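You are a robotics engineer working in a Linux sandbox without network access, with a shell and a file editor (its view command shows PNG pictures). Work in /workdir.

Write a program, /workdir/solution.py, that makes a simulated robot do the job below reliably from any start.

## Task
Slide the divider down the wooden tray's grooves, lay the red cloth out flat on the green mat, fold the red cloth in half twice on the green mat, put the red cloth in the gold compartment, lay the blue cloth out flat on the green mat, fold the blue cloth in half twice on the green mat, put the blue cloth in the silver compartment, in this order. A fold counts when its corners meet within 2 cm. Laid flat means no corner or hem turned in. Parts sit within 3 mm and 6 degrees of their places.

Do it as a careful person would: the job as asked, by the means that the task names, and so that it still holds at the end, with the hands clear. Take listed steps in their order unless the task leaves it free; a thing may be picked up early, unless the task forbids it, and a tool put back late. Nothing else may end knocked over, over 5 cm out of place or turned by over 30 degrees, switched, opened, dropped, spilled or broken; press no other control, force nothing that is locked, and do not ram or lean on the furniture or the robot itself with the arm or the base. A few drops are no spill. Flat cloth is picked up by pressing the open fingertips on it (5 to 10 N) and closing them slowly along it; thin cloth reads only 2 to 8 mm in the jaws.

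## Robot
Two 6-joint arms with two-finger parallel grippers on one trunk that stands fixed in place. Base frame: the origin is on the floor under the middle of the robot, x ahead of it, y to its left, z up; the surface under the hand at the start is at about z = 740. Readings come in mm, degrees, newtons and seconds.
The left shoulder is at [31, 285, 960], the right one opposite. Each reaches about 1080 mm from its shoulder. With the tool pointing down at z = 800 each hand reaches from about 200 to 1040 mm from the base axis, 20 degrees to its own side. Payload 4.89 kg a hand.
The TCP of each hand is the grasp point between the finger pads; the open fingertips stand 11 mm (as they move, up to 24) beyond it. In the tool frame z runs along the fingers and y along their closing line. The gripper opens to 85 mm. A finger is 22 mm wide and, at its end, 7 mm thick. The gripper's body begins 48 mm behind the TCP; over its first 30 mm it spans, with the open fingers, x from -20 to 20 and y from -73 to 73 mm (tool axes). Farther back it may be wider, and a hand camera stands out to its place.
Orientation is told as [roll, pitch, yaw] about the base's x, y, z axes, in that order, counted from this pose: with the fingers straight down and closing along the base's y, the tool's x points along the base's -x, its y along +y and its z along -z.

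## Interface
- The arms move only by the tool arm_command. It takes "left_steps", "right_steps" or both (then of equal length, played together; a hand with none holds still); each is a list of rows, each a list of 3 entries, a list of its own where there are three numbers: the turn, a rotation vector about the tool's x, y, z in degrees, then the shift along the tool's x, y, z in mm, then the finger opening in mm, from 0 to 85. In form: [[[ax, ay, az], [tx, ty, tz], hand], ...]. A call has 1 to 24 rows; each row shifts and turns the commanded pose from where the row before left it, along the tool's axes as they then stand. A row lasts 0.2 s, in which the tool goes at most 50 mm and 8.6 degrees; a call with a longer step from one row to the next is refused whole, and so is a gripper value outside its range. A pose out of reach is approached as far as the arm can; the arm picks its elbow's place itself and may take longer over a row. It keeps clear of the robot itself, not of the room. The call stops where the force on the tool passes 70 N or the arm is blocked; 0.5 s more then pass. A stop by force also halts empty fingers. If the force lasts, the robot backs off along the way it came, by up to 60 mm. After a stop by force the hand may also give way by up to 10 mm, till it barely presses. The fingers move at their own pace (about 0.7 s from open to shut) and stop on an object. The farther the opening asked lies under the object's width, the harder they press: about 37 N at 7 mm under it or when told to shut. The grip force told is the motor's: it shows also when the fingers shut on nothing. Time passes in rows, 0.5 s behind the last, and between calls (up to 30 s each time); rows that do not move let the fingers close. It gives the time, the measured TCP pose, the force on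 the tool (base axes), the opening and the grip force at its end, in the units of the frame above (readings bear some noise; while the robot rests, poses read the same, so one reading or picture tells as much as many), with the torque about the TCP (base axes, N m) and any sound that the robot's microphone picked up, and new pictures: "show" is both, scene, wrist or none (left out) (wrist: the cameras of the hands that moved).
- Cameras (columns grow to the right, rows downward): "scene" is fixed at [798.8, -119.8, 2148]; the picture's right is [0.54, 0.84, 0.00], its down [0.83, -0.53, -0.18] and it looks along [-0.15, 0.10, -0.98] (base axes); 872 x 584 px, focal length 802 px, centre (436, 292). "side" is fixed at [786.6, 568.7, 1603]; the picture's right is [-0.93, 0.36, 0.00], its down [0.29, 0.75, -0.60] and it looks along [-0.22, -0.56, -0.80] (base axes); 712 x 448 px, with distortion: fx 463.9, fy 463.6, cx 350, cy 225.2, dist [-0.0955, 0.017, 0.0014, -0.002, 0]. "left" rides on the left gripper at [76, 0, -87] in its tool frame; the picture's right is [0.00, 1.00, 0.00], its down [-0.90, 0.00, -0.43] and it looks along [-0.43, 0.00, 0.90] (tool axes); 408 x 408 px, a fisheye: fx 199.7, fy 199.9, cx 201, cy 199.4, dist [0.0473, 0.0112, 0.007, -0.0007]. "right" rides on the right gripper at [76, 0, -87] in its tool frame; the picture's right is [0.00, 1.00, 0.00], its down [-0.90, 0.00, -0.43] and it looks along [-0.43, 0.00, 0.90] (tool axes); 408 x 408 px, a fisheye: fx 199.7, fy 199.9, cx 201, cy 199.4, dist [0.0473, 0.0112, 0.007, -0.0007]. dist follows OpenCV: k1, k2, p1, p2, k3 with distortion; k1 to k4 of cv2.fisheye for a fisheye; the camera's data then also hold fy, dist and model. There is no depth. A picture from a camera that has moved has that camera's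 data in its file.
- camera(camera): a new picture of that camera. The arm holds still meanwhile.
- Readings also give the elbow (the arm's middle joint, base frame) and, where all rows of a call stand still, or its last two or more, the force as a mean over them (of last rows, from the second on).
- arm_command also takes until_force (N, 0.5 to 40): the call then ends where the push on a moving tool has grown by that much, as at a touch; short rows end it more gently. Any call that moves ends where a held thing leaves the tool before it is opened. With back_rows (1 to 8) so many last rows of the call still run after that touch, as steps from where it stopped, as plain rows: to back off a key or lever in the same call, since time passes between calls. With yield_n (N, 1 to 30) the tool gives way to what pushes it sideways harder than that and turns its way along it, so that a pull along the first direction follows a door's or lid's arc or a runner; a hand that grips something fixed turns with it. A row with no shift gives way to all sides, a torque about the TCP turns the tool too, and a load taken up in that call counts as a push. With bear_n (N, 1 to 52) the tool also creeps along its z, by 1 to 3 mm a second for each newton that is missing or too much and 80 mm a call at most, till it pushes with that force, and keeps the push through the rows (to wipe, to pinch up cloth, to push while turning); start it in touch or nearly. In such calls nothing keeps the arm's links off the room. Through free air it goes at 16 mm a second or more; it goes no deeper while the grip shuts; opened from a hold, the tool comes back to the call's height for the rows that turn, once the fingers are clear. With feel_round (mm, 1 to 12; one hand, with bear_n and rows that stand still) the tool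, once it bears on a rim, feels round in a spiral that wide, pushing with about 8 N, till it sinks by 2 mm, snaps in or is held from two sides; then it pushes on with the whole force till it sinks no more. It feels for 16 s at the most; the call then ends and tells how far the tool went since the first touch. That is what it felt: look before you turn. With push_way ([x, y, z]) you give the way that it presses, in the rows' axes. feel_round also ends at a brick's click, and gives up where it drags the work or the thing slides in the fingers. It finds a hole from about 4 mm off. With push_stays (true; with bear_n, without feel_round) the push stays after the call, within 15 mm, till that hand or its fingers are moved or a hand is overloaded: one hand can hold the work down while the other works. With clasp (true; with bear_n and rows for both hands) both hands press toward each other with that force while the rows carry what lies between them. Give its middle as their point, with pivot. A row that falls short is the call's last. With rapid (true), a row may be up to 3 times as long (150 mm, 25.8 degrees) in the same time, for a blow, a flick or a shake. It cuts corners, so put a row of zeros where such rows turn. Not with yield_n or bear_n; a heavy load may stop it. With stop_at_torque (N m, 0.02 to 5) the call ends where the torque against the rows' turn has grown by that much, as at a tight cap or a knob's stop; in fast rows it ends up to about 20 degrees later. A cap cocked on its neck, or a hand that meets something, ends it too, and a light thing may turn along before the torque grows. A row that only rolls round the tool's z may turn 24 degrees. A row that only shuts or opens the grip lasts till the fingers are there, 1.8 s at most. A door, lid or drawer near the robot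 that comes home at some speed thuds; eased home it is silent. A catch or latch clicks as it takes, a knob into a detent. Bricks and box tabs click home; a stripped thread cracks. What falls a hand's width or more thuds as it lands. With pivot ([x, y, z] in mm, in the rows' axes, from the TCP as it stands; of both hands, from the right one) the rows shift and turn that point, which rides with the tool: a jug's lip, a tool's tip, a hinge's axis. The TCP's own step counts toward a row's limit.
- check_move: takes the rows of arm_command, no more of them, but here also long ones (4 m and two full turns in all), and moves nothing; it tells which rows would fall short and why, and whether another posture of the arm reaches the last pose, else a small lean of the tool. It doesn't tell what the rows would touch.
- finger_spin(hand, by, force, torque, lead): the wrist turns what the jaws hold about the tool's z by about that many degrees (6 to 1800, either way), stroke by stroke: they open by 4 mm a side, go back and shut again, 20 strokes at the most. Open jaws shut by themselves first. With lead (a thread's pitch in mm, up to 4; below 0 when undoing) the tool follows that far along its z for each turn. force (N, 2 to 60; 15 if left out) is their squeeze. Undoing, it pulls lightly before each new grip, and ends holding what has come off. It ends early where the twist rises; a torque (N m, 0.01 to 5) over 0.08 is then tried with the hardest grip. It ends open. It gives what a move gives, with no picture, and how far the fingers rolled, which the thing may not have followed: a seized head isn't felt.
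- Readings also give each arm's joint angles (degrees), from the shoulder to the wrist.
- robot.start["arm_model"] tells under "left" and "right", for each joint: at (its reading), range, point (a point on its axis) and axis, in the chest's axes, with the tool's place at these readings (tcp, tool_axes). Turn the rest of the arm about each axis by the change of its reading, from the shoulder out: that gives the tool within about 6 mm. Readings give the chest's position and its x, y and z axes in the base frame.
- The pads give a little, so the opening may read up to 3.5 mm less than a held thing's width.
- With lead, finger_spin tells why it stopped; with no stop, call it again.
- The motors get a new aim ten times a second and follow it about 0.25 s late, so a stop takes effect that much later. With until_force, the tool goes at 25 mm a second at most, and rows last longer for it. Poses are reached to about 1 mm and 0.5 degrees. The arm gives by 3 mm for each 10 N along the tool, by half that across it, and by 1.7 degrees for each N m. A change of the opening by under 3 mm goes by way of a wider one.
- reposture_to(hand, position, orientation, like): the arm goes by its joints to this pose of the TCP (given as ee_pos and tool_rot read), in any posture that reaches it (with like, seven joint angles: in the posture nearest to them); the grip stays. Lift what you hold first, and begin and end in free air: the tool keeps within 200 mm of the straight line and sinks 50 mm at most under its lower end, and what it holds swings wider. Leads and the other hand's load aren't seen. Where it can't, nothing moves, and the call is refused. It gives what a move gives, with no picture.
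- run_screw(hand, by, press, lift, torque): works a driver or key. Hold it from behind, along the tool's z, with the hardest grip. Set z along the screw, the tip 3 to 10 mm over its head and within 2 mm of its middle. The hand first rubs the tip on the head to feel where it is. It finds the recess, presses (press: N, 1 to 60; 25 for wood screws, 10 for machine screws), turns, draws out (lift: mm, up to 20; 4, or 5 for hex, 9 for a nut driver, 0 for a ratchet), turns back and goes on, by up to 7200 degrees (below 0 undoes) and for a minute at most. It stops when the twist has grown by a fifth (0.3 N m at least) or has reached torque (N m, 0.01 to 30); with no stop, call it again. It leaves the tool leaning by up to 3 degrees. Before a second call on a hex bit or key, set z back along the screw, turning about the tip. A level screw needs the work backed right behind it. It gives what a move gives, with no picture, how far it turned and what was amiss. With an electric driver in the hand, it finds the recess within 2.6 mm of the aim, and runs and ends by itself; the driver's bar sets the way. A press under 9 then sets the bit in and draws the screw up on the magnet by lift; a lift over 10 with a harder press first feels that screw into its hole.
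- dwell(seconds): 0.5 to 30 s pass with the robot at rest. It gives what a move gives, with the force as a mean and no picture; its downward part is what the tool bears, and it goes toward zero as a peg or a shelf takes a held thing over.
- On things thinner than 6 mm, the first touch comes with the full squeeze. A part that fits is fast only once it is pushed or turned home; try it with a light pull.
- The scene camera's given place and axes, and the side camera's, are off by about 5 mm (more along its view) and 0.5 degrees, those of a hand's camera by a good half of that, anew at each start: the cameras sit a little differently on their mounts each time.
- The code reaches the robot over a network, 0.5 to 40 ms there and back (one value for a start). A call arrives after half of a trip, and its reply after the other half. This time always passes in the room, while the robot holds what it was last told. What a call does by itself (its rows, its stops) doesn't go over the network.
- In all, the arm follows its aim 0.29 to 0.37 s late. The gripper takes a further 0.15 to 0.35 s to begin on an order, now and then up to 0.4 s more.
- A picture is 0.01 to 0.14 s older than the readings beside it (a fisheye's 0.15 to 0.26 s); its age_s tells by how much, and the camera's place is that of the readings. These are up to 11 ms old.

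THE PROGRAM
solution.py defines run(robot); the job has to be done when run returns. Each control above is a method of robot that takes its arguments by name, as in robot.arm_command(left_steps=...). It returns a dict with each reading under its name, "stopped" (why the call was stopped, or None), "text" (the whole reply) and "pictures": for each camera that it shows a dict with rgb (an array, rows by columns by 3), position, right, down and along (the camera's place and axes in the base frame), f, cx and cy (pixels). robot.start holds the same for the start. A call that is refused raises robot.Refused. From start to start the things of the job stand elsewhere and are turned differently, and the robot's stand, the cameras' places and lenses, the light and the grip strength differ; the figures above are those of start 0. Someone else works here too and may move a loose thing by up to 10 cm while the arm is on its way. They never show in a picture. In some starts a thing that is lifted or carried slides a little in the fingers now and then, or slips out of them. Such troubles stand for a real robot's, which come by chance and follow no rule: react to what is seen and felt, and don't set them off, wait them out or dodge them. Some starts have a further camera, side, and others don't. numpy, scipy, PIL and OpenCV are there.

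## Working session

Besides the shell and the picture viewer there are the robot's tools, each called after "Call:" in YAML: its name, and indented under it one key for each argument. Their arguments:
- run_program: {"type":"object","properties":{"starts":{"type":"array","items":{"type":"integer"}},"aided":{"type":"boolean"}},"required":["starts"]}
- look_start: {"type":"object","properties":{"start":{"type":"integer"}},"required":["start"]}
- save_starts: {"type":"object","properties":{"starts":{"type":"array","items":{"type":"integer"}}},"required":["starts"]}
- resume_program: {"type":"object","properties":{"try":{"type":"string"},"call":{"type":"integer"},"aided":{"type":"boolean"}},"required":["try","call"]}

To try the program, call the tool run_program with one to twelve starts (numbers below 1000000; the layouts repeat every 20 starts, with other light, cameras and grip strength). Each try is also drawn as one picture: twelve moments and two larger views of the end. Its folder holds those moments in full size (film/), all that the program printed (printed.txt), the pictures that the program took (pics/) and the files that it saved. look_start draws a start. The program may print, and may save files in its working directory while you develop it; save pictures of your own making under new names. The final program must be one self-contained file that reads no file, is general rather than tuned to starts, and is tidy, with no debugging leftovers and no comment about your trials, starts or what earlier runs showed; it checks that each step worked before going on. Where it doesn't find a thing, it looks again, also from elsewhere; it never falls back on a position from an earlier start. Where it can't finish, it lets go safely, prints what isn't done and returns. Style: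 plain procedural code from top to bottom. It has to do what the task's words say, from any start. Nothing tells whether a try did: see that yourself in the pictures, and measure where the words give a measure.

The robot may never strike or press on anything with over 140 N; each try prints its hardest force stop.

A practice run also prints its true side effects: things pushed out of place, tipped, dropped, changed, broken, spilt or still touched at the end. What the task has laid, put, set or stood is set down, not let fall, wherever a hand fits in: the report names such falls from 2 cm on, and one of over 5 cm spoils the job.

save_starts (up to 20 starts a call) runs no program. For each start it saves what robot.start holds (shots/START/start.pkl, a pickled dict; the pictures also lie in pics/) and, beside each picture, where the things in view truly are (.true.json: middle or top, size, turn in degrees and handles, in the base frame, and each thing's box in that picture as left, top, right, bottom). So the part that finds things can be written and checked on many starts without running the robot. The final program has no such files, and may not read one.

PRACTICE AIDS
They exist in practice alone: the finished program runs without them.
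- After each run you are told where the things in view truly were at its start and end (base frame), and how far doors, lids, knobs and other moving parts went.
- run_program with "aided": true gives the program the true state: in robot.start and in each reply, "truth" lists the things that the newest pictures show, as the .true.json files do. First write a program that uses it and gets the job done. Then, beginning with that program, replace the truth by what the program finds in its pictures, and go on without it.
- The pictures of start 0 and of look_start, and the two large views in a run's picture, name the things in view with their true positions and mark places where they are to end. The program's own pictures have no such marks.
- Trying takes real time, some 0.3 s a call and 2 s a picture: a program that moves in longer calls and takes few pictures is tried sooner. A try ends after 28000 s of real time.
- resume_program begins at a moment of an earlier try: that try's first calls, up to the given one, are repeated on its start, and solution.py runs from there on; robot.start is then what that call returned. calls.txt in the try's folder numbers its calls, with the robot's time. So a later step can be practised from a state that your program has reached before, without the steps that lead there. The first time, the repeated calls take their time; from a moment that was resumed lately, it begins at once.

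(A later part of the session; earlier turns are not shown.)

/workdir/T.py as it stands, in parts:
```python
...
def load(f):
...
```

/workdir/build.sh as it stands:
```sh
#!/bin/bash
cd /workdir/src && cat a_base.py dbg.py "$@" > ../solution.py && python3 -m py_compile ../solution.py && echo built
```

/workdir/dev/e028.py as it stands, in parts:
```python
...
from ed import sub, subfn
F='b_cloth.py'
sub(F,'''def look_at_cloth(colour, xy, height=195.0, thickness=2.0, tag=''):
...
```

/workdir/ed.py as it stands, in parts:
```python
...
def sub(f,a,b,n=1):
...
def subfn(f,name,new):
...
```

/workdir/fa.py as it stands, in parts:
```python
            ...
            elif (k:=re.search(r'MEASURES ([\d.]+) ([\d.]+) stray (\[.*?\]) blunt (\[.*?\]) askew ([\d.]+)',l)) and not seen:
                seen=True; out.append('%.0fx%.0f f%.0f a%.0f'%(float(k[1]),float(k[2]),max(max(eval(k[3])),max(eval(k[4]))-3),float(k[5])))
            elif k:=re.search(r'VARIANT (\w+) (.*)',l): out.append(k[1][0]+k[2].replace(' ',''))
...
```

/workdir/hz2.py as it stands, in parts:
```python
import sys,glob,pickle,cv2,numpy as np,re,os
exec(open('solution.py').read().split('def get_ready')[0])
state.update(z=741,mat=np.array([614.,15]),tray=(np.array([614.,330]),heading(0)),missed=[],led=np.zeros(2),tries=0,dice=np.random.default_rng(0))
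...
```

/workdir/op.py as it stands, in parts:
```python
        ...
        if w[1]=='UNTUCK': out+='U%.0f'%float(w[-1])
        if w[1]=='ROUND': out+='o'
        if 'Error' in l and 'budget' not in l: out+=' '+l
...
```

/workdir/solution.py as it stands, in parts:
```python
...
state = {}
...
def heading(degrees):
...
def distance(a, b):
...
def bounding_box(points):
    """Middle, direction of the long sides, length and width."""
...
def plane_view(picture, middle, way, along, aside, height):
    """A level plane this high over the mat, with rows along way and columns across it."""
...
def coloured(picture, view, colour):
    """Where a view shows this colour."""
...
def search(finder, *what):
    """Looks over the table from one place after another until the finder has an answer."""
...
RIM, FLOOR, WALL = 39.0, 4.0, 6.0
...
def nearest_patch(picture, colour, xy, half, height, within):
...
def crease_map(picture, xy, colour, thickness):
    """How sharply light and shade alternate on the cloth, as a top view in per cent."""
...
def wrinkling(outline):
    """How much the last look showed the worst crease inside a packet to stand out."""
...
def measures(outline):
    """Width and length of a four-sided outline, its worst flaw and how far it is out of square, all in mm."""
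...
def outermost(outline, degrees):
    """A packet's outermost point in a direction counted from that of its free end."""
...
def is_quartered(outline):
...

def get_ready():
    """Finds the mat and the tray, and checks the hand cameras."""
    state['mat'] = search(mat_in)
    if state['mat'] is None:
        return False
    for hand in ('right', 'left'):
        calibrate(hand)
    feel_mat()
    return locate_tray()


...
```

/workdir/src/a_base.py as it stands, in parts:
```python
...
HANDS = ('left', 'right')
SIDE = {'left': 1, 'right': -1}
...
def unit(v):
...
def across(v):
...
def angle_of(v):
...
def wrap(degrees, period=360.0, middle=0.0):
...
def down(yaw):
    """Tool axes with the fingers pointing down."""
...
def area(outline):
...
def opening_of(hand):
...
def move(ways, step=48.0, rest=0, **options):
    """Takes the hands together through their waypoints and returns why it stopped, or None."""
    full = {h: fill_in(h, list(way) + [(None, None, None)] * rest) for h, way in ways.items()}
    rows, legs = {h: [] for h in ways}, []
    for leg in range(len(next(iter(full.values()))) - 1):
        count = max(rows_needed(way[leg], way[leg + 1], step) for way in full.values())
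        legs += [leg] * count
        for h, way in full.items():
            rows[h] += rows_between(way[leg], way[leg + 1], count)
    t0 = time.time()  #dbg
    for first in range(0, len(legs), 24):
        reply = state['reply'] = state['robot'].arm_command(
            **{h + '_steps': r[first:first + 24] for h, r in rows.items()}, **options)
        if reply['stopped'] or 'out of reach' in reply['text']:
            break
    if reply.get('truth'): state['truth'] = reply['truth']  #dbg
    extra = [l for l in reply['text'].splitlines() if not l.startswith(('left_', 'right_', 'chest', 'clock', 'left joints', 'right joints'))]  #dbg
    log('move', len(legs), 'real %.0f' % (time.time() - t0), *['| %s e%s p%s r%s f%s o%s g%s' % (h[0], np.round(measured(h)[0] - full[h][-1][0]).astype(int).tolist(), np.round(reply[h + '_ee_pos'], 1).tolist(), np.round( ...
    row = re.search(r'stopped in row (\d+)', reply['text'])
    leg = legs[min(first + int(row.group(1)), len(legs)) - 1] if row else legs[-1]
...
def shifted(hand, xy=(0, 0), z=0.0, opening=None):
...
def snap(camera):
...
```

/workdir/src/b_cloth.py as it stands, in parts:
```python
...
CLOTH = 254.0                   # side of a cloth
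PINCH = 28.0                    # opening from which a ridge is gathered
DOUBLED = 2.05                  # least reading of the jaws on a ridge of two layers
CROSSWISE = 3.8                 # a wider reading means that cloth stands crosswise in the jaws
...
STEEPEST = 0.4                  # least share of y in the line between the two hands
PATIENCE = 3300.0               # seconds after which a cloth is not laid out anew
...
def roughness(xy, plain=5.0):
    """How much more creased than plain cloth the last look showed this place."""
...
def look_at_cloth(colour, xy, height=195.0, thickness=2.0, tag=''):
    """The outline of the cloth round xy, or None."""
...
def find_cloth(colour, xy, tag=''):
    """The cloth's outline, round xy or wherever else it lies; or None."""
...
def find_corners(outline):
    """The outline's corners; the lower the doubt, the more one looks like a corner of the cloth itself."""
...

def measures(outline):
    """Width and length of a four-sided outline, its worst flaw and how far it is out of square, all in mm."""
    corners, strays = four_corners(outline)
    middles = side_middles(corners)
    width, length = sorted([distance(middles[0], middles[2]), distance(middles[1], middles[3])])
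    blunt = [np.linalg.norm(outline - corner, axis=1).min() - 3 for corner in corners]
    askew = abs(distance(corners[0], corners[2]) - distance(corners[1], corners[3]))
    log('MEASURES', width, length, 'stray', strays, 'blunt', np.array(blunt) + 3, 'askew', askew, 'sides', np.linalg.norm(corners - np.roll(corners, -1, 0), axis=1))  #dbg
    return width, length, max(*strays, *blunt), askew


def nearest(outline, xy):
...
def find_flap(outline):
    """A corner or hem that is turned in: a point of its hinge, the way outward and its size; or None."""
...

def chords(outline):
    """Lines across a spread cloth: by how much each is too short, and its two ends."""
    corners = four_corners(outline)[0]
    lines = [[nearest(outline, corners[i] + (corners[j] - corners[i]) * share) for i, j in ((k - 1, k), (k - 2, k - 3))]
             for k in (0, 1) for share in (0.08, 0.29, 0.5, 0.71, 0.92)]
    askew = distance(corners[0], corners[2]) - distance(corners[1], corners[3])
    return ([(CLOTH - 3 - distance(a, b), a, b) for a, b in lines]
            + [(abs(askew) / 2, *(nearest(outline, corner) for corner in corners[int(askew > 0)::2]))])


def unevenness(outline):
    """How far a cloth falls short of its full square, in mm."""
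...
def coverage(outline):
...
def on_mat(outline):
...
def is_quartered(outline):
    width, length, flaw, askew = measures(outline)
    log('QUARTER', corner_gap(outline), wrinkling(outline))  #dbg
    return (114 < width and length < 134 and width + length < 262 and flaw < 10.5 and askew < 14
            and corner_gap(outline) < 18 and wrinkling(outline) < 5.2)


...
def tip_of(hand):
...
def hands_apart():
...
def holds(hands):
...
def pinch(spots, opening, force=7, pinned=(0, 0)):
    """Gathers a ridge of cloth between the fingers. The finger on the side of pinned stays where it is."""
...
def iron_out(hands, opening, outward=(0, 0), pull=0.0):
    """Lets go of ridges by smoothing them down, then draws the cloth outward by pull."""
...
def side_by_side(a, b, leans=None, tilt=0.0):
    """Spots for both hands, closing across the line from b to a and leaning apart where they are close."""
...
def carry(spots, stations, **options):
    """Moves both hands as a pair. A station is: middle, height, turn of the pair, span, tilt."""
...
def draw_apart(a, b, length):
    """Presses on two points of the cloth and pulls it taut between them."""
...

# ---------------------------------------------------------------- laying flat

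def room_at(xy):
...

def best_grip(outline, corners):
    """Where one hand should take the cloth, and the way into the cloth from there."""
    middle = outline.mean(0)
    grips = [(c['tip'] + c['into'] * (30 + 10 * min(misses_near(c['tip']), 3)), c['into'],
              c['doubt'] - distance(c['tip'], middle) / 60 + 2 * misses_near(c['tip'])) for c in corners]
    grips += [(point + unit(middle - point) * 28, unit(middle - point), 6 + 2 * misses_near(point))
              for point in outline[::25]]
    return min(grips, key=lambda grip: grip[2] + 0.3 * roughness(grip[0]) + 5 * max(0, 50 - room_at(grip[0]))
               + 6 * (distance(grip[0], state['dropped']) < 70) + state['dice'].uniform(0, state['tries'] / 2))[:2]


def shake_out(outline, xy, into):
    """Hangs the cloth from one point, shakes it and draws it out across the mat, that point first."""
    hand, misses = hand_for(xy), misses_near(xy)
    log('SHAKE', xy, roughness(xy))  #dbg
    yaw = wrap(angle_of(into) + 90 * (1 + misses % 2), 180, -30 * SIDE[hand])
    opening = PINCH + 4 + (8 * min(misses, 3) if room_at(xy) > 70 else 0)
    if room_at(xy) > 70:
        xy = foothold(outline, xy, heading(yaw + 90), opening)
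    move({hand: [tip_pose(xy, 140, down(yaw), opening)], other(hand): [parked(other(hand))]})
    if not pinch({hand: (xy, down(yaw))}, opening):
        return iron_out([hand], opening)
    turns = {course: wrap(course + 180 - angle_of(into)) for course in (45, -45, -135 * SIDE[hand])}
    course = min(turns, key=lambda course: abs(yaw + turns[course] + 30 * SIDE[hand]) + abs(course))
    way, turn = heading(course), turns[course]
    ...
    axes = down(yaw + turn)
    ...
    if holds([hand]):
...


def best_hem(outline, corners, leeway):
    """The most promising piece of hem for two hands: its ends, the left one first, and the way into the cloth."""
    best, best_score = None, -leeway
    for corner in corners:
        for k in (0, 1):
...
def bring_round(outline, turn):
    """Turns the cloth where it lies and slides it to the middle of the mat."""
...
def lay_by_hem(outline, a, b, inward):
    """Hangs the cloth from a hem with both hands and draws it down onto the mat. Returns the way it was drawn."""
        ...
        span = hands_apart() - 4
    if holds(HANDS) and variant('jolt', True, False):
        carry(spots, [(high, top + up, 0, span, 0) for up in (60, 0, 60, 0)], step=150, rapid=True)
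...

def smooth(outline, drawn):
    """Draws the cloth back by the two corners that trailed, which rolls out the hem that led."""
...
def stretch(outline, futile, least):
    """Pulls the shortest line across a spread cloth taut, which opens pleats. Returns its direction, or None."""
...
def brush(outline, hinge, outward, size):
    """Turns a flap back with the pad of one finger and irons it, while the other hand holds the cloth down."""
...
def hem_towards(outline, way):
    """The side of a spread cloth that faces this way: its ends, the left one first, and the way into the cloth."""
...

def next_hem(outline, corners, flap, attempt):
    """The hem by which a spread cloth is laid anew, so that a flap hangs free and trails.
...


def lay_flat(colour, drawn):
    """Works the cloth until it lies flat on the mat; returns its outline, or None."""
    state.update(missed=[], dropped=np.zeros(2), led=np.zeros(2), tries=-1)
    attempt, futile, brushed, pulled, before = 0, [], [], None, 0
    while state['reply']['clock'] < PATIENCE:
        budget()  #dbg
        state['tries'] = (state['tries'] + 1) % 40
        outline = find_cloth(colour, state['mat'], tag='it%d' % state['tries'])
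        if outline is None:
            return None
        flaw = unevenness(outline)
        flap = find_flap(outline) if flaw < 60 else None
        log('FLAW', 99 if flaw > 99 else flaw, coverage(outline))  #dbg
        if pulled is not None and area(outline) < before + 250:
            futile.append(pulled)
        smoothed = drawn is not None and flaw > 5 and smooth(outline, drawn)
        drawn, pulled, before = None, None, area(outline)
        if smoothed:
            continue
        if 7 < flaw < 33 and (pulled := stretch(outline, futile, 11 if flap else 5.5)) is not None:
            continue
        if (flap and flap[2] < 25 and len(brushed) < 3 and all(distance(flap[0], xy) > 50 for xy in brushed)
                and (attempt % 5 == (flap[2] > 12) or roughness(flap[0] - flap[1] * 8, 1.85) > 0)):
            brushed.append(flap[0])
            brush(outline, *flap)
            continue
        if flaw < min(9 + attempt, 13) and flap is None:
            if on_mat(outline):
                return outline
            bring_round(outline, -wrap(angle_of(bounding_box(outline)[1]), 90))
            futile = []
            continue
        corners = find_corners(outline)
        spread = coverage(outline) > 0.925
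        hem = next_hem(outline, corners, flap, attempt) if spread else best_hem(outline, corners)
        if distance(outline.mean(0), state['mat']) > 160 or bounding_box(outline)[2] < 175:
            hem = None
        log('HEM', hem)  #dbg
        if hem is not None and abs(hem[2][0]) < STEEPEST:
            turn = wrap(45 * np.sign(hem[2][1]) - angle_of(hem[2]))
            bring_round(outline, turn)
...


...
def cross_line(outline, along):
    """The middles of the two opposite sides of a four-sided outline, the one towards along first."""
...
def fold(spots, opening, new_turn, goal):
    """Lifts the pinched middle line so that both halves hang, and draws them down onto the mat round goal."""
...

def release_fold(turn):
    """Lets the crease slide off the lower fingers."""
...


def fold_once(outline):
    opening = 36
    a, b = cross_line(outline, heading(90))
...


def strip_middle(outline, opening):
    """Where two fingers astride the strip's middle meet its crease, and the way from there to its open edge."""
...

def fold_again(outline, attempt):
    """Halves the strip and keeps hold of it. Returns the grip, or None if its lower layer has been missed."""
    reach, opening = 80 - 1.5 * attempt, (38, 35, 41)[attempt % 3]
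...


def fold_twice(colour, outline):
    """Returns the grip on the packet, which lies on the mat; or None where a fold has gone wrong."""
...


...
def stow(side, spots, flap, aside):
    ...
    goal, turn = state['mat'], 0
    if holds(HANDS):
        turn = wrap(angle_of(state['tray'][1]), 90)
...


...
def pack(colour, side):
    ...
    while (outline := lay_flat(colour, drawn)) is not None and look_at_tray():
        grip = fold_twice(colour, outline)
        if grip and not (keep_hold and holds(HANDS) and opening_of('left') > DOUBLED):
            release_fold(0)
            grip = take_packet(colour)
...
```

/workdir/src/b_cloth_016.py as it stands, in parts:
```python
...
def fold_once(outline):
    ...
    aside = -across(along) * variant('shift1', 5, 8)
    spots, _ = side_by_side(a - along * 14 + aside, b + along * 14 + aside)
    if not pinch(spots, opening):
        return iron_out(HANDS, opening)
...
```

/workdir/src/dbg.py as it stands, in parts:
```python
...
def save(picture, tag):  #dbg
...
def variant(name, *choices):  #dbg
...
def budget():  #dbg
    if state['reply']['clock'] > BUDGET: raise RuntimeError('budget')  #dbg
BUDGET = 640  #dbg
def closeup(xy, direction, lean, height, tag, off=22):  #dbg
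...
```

View /workdir/pics/a.png

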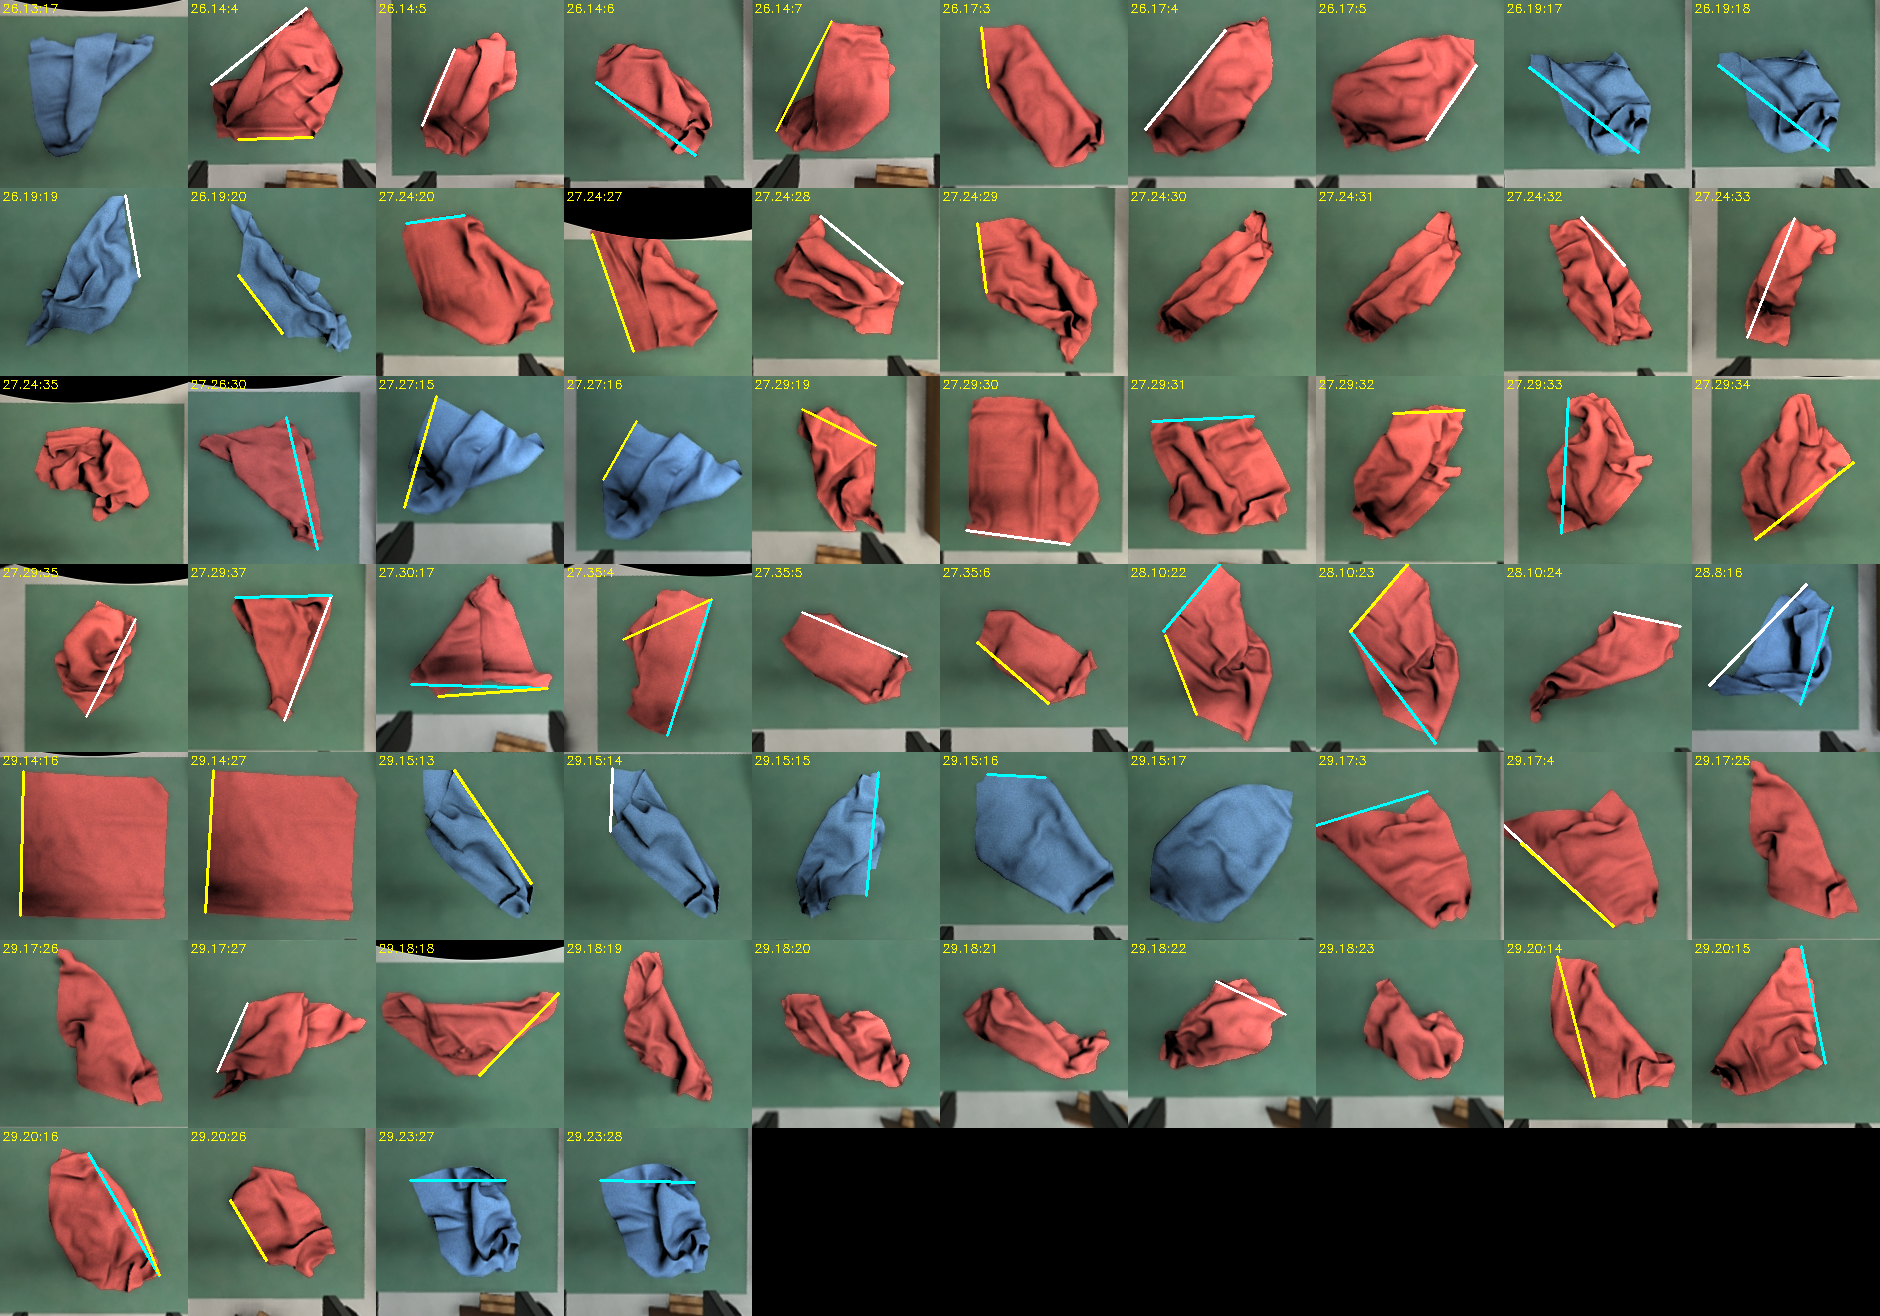

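```bash
cd /workdir; cat > gq.py <<'E'
import sys,pickle,cv2,numpy as np,glob,re
exec(open('solution.py').read().split('def get_ready')[0])
state['z']=741.0
def log(*a): pass
size=235; half=76; res=[]
for g in sys.argv[3:]:
  for f in sorted(glob.glob('runs/%s/v*.pkl'%g)):
    d=pickle.load(open(f,'rb'))
    if d['tag'] not in('again','stowed'): continue
    pic=d['pic']; h=FLOOR+8 if d['tag']=='stowed' else 8
    o=nearest_patch(pic,d['colour'],d['xy'],280,h,160)
    if o is None: continue
    m=bounding_box(o)[0]; state['creases']=crease_map(pic,d['xy'],d['colour'],h),d['xy']
    sx=np.linspace(-half,half,size); im=plane_view(pic,m,heading(0),sx,sx,h)
    ms=coloured(pic,im,d['colour']).astype(np.float32); gg=np.log(im.sum(2)+10); e=cv2.erode(ms,np.ones((5,5)))
    lo=gaussian_filter(gg*e,10)/(gaussian_filter(e,10)+1e-6)
    v=np.where(ms>0,np.clip(150+(gaussian_filter(gg,.8)-lo)*700,0,255),60).astype(np.uint8); im=np.dstack([v,v,np.where(ms>0,v,20)]).astype(np.uint8).copy()
    G=[]
    for c in (45,-45,135):
        P=[outermost(o,c+s*22) for s in(-1,1)]; G.append(distance(*P))
        for q in P: cv2.circle(im,tuple(int(x) for x in ((q-m)*size/2/half+size/2)[::-1]),3,(0,0,255),1)
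    w,l,fl,ask=measures(o); r=re.search(r'0(\d+)_start(\d+)/v(\d+)',f)
    cv2.putText(im,'%s.%s:%s%s'%(*r.groups(),d['tag'][0]),(40,60),0,0.45,(0,255,255),1)
    cv2.putText(im,'G %.0f %.0f %.0f w%.1f'%(*G,wrinkling(o)),(40,78),0,0.45,(0,255,255),1)
    cv2.putText(im,'%.0fx%.0f f%.0f a%.0f'%(w,l,fl,ask),(40,96),0,0.45,(0,255,0) if is_quartered(o) else (0,0,255),1)
    res.append((G[0],im))
res=[r[1] for r in sorted(res,key=lambda r:r[0]) if float(sys.argv[1])<=r[0]<float(sys.argv[2])]; cols=8
while len(res)%cols: res.append(res[0]*0)
cv2.imwrite('pics/a.png',np.vstack([np.hstack(res[i:i+cols]) for i in range(0,len(res),cols)]))
E
python3 gq.py 0 27 '027_*' '028_*' '029_*'
```

```text
(no output)
```

View /workdir/pics/a.png

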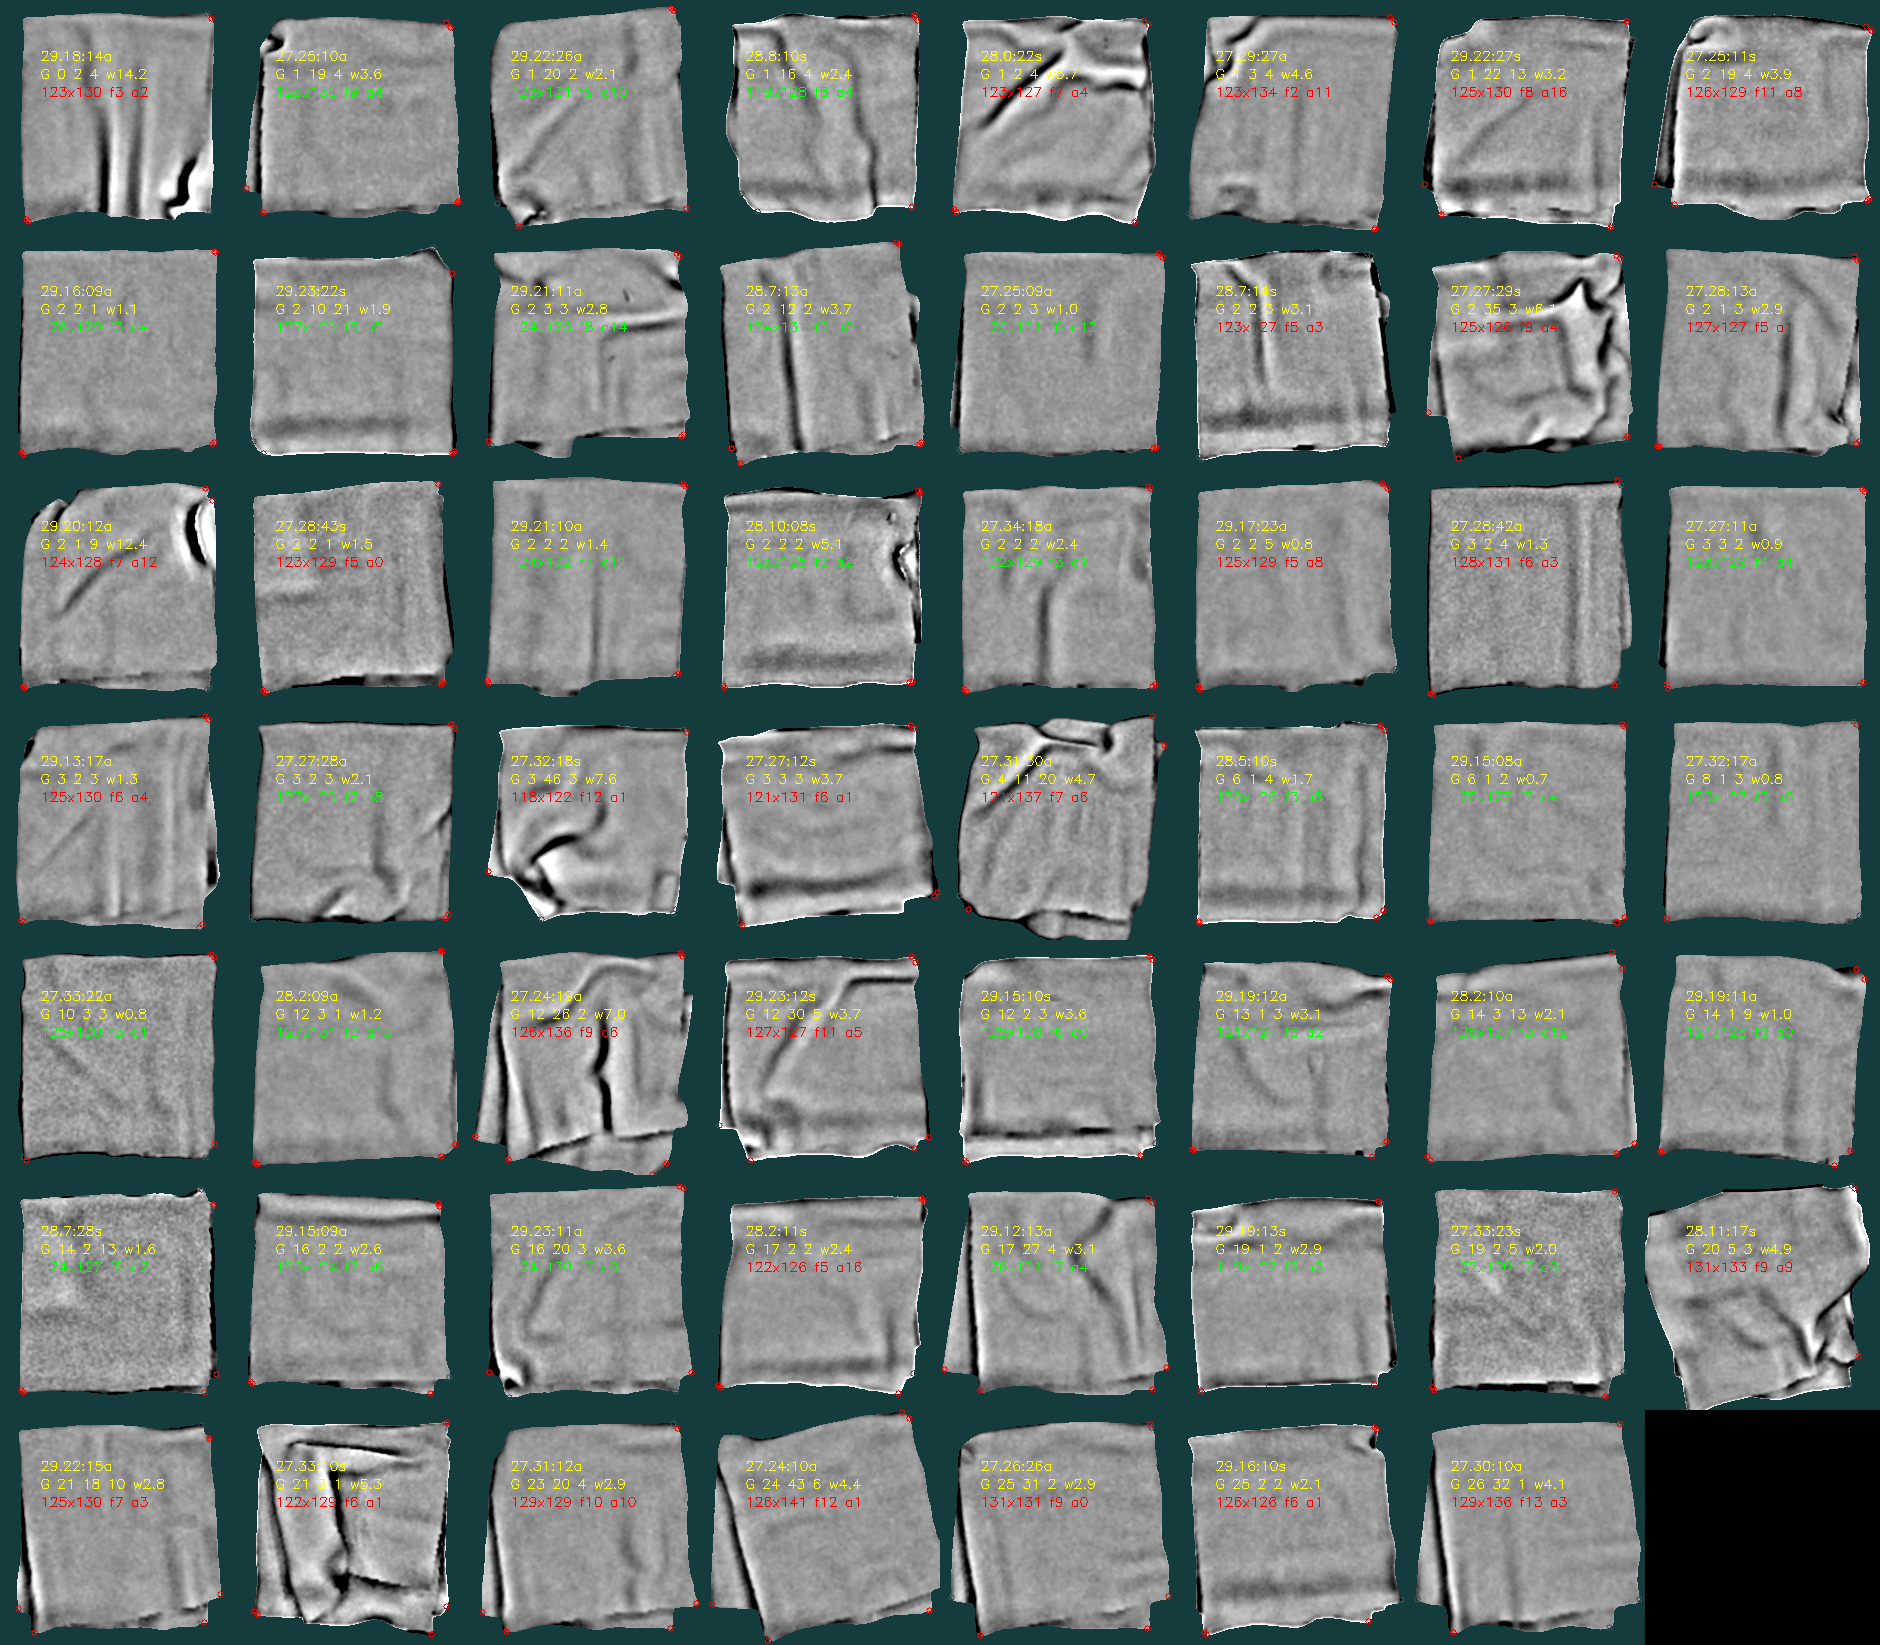

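```bash
cd /workdir; python3 - <<'E'
from ed import sub, subfn
import re
f='b_cloth.py'
sub(f,"flaw < 10.5 and askew < 14\n","flaw < 11 and askew < 18\n")
sub(f,"if holds(HANDS) and variant('jolt', True, False):","if holds(HANDS):")
sub(f,"90 * (1 + misses % 2), 180","90 * (1 + misses % 2) + 45 * (coverage(outline) > 0.9), 180")
sub(f,"DOUBLED = 2.05 ","DOUBLED = 1.95 ")
for n in ('fold','release_fold','fold_once'): subfn(f,n,'')
sub(f,'''# ---------------------------------------------------------------- laying flat
''','''def fold(spots, hang, end, way):
    """Lifts a pinched line so that both parts of the cloth hang, and draws them down onto the mat along way."""
    middle, span = (tip_of('left') + tip_of('right')) / 2, hands_apart() - 1
    turn, new_turn = angle_of(spots['left'][0] - spots['right'][0]) - 90, wrap(angle_of(way), 180)
    start, sense = end - way * (hang + 75), np.sign(way[0])
    carry(spots, [(middle, 40, turn, span, 0), (middle, hang + 20, turn, span, 0),
                  (start, hang + 20, new_turn, span, 0)], step=35, rest=3)
    carry(spots, [(start + way * 45, hang - 3, new_turn, span, 8 * sense),
                  (end - way * 30, 30, new_turn, span, 34 * sense), (end, 18, new_turn, span, 38 * sense)],
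          step=25, rest=1)


def release_fold(way):
    """Lets the crease slide off the lower fingers."""
    move({h: [(None, None, 26), (None, None, 26), shifted(h, way * 27, 18), shifted(h, way * 50, 52),
              shifted(h, way * 50, 110)] for h in HANDS})


def fold_across(outline, way, run, shift=0.0):
    """Folds a spread cloth, by shift off its middle. The crease ends this run along way from the middle of the mat."""
    opening = 36
    a, b = cross_line(outline, heading(90))
    along = unit(a - b)
    aside = across(along) * np.sign(way[0]) * shift
    spots, _ = side_by_side(*(nearest(outline, xy + aside) - along * 14 * SIDE[h] if shift else xy - along * 14 * SIDE[h]
                              for h, xy in zip(HANDS, (a, b))))
    if not pinch(spots, opening):
        return iron_out(HANDS, opening)
    fold(spots, (CLOTH - opening) / 2 + shift, state['mat'] + way * run, way)
    release_fold(way)


# ---------------------------------------------------------------- laying flat
''')
sub(f,'''    spots, _ = side_by_side(*(nearest(outline, xy + aside) - along * 14 * SIDE[h] if shift else xy - along * 14 * SIDE[h]
                              for h, xy in zip(HANDS, (a, b))))
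''','''    spots, _ = side_by_side(a - along * 14 + aside, b + along * 14 + aside)
''')
subfn(f,'next_hem','''def turn_over(colour, outline, way):
    """Folds the cloth so that its longer part lies face down. Returns its outline and the hem of that part."""
    log('TURNOVER', way)  #dbg
    fold_across(outline, way, 55, 38)
    folded = look_at_cloth(colour, state['mat'], tag='over')
    outline = outline if folded is None else folded
    return outline, hem_towards(outline, -way)


def next_hem(colour, outline, flap, attempt):
    """The outline of a spread cloth and the hem by which to lay it anew, so that a flap hangs free and trails.
    A flap that doesn't show is brought to the top. Now and then the hem is None, for a fresh start from a corner."""
    if attempt % 6 == 5:
        return outline, None
    if flap is None:
        hem = best_hem(outline, 3) if attempt < 2 else None
        way = heading(180 * state['dice'].integers(2) + state['dice'].uniform(-55, 55))
        return outline, hem or hem_towards(outline, way)
    way = heading(180 * (flap[0][0] > outline.mean(0)[0]))
    if attempt % 3 == 0 and not shows(flap):
        return turn_over(colour, outline, way)
    return outline, hem_towards(outline, way)
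''')
sub(f,'''def chords(outline):''','''def shows(flap):
    """Whether the last look showed a flap standing up from the cloth."""
    return roughness(flap[0] - flap[1] * 8, 2.0) > 0


def chords(outline):''')
sub(f,"def best_hem(outline, corners, leeway):","def best_hem(outline, leeway):")
sub(f,"    best, best_score = None, -leeway\n","    corners, best, best_score = find_corners(outline), None, -leeway\n")
sub(f,"def best_grip(outline, corners):","def best_grip(outline):")
sub(f,"    middle = outline.mean(0)\n    grips =","    middle, corners = outline.mean(0), find_corners(outline)\n    grips =")
subfn(f,'lay_flat','''def lay_flat(colour, drawn):
    """Works the cloth until it lies flat on the mat; returns its outline, or None."""
    state.update(missed=[], dropped=np.zeros(2), led=np.zeros(2), tries=-1)
    attempt, leeway, futile, brushed, pulled, before = 0, 2, [], [], None, 0
    while state['reply']['clock'] < PATIENCE:
        budget()  #dbg
        state['tries'] = (state['tries'] + 1) % 20
        outline = find_cloth(colour, state['mat'], tag='it%d' % state['tries'])
        if outline is None:
            return None
        flaw = unevenness(outline)
        flap = find_flap(outline) if flaw < 60 else None
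        log('FLAW', 99 if flaw > 99 else flaw, coverage(outline), 'leeway', leeway)  #dbg
        if pulled is not None and area(outline) < before + 250:
            futile.append(pulled)
        smoothed = drawn is not None and flaw > 5 and smooth(outline, drawn)
        drawn, pulled, before = None, None, area(outline)
        if smoothed:
            continue
        if 7 < flaw < 33 and (pulled := stretch(outline, futile, 11 if flap else 5.5)) is not None:
            continue
        if (flap and flap[2] < 25 and len(brushed) < 3 and all(distance(flap[0], xy) > 50 for xy in brushed)
                and (attempt % 3 or flap[2] < 12 or shows(flap))):
            brushed.append(flap[0])
            brush(outline, *flap)
            continue
        if flaw < min(9 + attempt, 13) and flap is None:
            if on_mat(outline):
                return outline
            bring_round(outline, -wrap(angle_of(bounding_box(outline)[1]), 90))
            futile = []
            continue
        spread = coverage(outline) > 0.925
        if distance(outline.mean(0), state['mat']) > 160 or bounding_box(outline)[2] < 175:
            hem = None
        elif spread:
            outline, hem = next_hem(colour, outline, flap, attempt)
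        else:
            hem = best_hem(outline, leeway + 3 * (coverage(outline) > 0.7))
        log('HEM', hem)  #dbg
        if hem is not None and abs(hem[2][0]) < STEEPEST:
            bring_round(outline, wrap(45 * np.sign(hem[2][1]) - angle_of(hem[2])))
            futile, brushed = [heading(0), heading(45), heading(90), heading(135)], [np.zeros(2)] * 3
            leeway -= 0.5
            continue
        attempt, futile, brushed = attempt + spread, [], []
        if hem is None:
            shake_out(outline, *best_grip(outline))
            leeway = max(leeway, 1) + 1.5
        else:
            drawn = lay_by_hem(outline, *hem)
            leeway = min(leeway, 3) - 1 if coverage(outline) < 0.6 else 2
    return None
''')
subfn(f,'fold_again','''def fold_again(outline, attempt, least):
    """Halves the strip and keeps hold of it. Returns the grip, or None if the jaws read too little for both layers."""
    reach, opening = 78 - attempt, (38, 41, 35)[attempt % 3]
    log('VARIANT kind', (reach, opening))  #dbg
    crease, along = strip_middle(outline, opening)
    lean = (135 - (reach - 14)) / 4 + 1.5
    spots, _ = side_by_side(crease + along * reach + across(along) * 1.5, crease + along * 14, (lean, lean))
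    if not pinch(spots, opening) or not least < opening_of('left') < CROSSWISE:
        iron_out(HANDS, opening)
        return draw_apart(*(crease + along * CLOTH / 4 + across(along) * run for run in (-102, 102)), 20)
    aside = 0.8 * (CLOTH / 2 - reach - 14) / 2
    fold(spots, (CLOTH - opening) / 2, state['mat'] - [CLOTH / 4 - opening / 2, aside], heading(180))
    save(snap('scene'), 'landscene')  #dbg
    return spots, opening / 2, aside
''')
sub(f,"def fold_twice(colour, outline):","def fold_twice(colour, outline, least):")
sub(f,"    fold_once(outline)\n","    fold_across(outline, -heading(45), 10)\n")
sub(f,"fold_again(outline, attempt)\n","fold_again(outline, attempt, least)\n")
sub(f,"grip = fold_twice(colour, outline)","grip = fold_twice(colour, outline, DOUBLED + 0.2 * keep_hold)")
sub(f,"release_fold(0)","release_fold(heading(180))")
s=open('src/'+f).read(); m=re.search(r'^def cross_line\(.*?(?=^def )',s,re.S|re.M); s=s.replace(m[0],'').replace('def measures(outline):',m[0]+'def measures(outline):'); open('src/'+f,'w').write(s)
sub('dbg.py','BUDGET = 640','BUDGET = 600')
sub('a_base.py',"    t0 = time.time()  #dbg\n","    t0 = time.time()  #dbg\n    if state['reply']['clock'] > BUDGET + 45 and not state.get('over'): state['over'] = True; budget()  #dbg\n")
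E
sed -i "s/if w\[1\]=='ROUND': out+='o'/if w[1]=='ROUND': out+='o'\n        if w[1]=='TURNOVER': out+='T'/" op.py
cat src/e15.py | sed -n 12,40p; ./build.sh c_tray.py b_cloth.py e13.py; R=runs/028_start4; python3 mock.py 1 $R/v18.pkl runs/029_start18/v17.pkl $R/v17.pkl $R/v18.pkl $R/v19.pkl runs/029_start18/v20.pkl runs/029_start20/v14.pkl runs/029_start20/v15.pkl runs/027_start33/v06.pkl runs/027_start33/v07.pkl runs/029_start15/v08.pkl runs/029_start15/v10.pkl | grep -v -E 'MEASURES|MOMENT|UNEVEN|DENT' > /tmp/m.txt; grep -A12 TURNOVER /tmp/m.txt | head -14 | cut -c1-220;  grep -v ' move ' /tmp/m.txt | sed -n 10,64p
```

```text
def run(robot):
    begin(robot)
    steps = [('finding the mat and the tray', get_ready, ()),
             ('sliding the divider down its grooves', lambda: fit_divider() or True, ()),
             ('folding the red cloth and putting it in the gold compartment', pack, ('red', -1)),
             ('folding the blue cloth and putting it in the silver compartment', pack, ('blue', 1))]
    try:
        while steps and steps[0][1](*steps[0][2]):
            steps.pop(0)
    except robot.Refused as refusal:
        print('The robot refused a move:', refusal)
    except Exception:  #dbg
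        log(traceback.format_exc())  #dbg
    let_go()
    for name, _, _ in steps:
        print('Not done:', name)
built
  22.1 TURNOVER [1.0, 0.0]
  29.7 PINCH [2.4, 2.4] [40, 40]
  41.1 LOOK 2 over area 25727.0 box [234.6, 124.3] mid [665.1, -7.6] top 800.0
  41.1 HEM [[594.0, 99.9], [620.6, -101.7], [0.991, 0.13]]
  48.3 PINCH [2.4, 2.4] [40, 40]
  51.5 SPAN 275.4 from 174.0
  65.4 LOOK 3 it1 area 58181.9 box [260.2, 240.4] mid [667.4, 9.6] top 800.0
  65.4 FLAW 29.5 0.902 leeway 1
  65.4 STRETCH 19.0 [553.5, -50.2] [785.1, -37.2]
  76.4 LOOK 4 it2 area 61637.8 box [255.8, 255.6] mid [599.1, 8.0] top 800.0
  76.4 FLAW 22.7 0.955 leeway 1
  76.4 BRUSH left [485.8, 112.9] [-0.861, 0.508] 15.3 [710.6, -89.5]
  91.8 LOOK 5 it3 area 61908.5 box [258.7, 255.6] mid [600.4, 8.9] top 800.0
  16.1 SEARCH tray_in left 0 [[616.0, 330.0], [1.0, 0.0]]
  19.2 TRAY [613.4, 330.5] 0.105 [346.3, 175.1]
  19.2 LABELS [5.2, 4.2]
  22.1 LOOK 1 it0 area 61637.8 box [255.8, 255.6] mid [599.1, 8.0] top 800.0
  22.1 FLAW 22.7 0.955 leeway 2
  22.1 TURNOVER [1.0, 0.0]
  29.7 PINCH [2.4, 2.4] [40, 40]
  41.1 LOOK 2 over area 25727.0 box [234.6, 124.3] mid [665.1, -7.6] top 800.0
  41.1 HEM [[594.0, 99.9], [620.6, -101.7], [0.991, 0.13]]
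  48.3 PINCH [2.4, 2.4] [40, 40]
  51.5 SPAN 275.4 from 174.0
  65.4 LOOK 3 it1 area 58181.9 box [260.2, 240.4] mid [667.4, 9.6] top 800.0
  65.4 FLAW 29.5 0.902 leeway 1
  65.4 STRETCH 19.0 [553.5, -50.2] [785.1, -37.2]
  76.4 LOOK 4 it2 area 61637.8 box [255.8, 255.6] mid [599.1, 8.0] top 800.0
  76.4 FLAW 22.7 0.955 leeway 1
  76.4 BRUSH left [485.8, 112.9] [-0.861, 0.508] 15.3 [710.6, -89.5]
  91.8 LOOK 5 it3 area 61908.5 box [258.7, 255.6] mid [600.4, 8.9] top 800.0
  91.8 FLAW 24.4 0.96 leeway 1
  91.8 HEM [[710.9, 139.7], [738.3, -108.8], [-0.994, -0.109]]
  99.0 PINCH [2.4, 2.4] [40, 40]
 115.0 LOOK 6 it4 area 18864.8 box [254.9, 107.8] mid [655.9, 13.5] top 800.0
 115.0 FLAW 99 0.292 leeway 2
 115.0 HEM None
 115.0 SHAKE [607.9, -72.1] 0
 121.3 PINCH [2.4] [40]
 137.1 LOOK 7 it5 area 30113.6 box [297.9, 149.0] mid [633.4, 17.7] top 800.0
 137.1 FLAW 99 0.467 leeway 3.5
 137.1 HEM [[743.9, 11.0], [498.0, -53.5], [-0.254, 0.967]]
 137.1 ROUND -59.7
 138.2 LOOK 8 it6 area 28694.7 box [279.7, 165.2] mid [627.5, 17.1] top 800.0
 138.2 FLAW 99 0.445 leeway 3.0
 138.2 HEM None
 138.2 SHAKE [498.3, 28.0] 0
 146.3 PINCH [2.4] [40]
 163.5 LOOK 9 it7 area 63017.1 box [258.1, 253.0] mid [631.9, 11.6] top 800.0
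 163.5 FLAW 4.5 0.977 leeway 4.5
 166.4 TRAY [613.4, 330.5] 0.099 [346.3, 175.1]
 173.2 PINCH [2.4, 2.4] [40, 40]
 185.6 LOOK 10 once area 32203.7 box [264.2, 131.5] mid [636.1, 33.8] top 800.0
 185.6 VARIANT kind [78, 38]
 193.0 PINCH [2.4, 2.4] [40, 40]
 204.4 LOOK 11 again area 15799.6 box [129.9, 126.9] mid [615.4, 15.5] top 800.0
 204.4 QUARTER 4.7 0.7289999723434448
 211.6 PINCH [2.4, 2.4] [40, 40]
 211.6 STOW 31 -3.0
 228.6 LOOK 12 stowed area 16036.6 box [131.8, 130.1] mid [536.3, 334.8] top 800.0
 228.6 QUARTER 9.1 3.700000047683716
 231.5 LOOK 13 it0 top 794.0
 234.4 SEARCH cloth_in left 0 [719.3, -295.7]
 237.3 LOOK 14 pile area 14868.6 box [138.8, 137.9] mid [722.3, -308.2] top 794.0
 237.3 FLAW 99 0.23 leeway 2
 237.3 HEM None
 237.3 SHAKE [753.5, -345.7] 0
 243.8 PINCH [2.4] [40]
```

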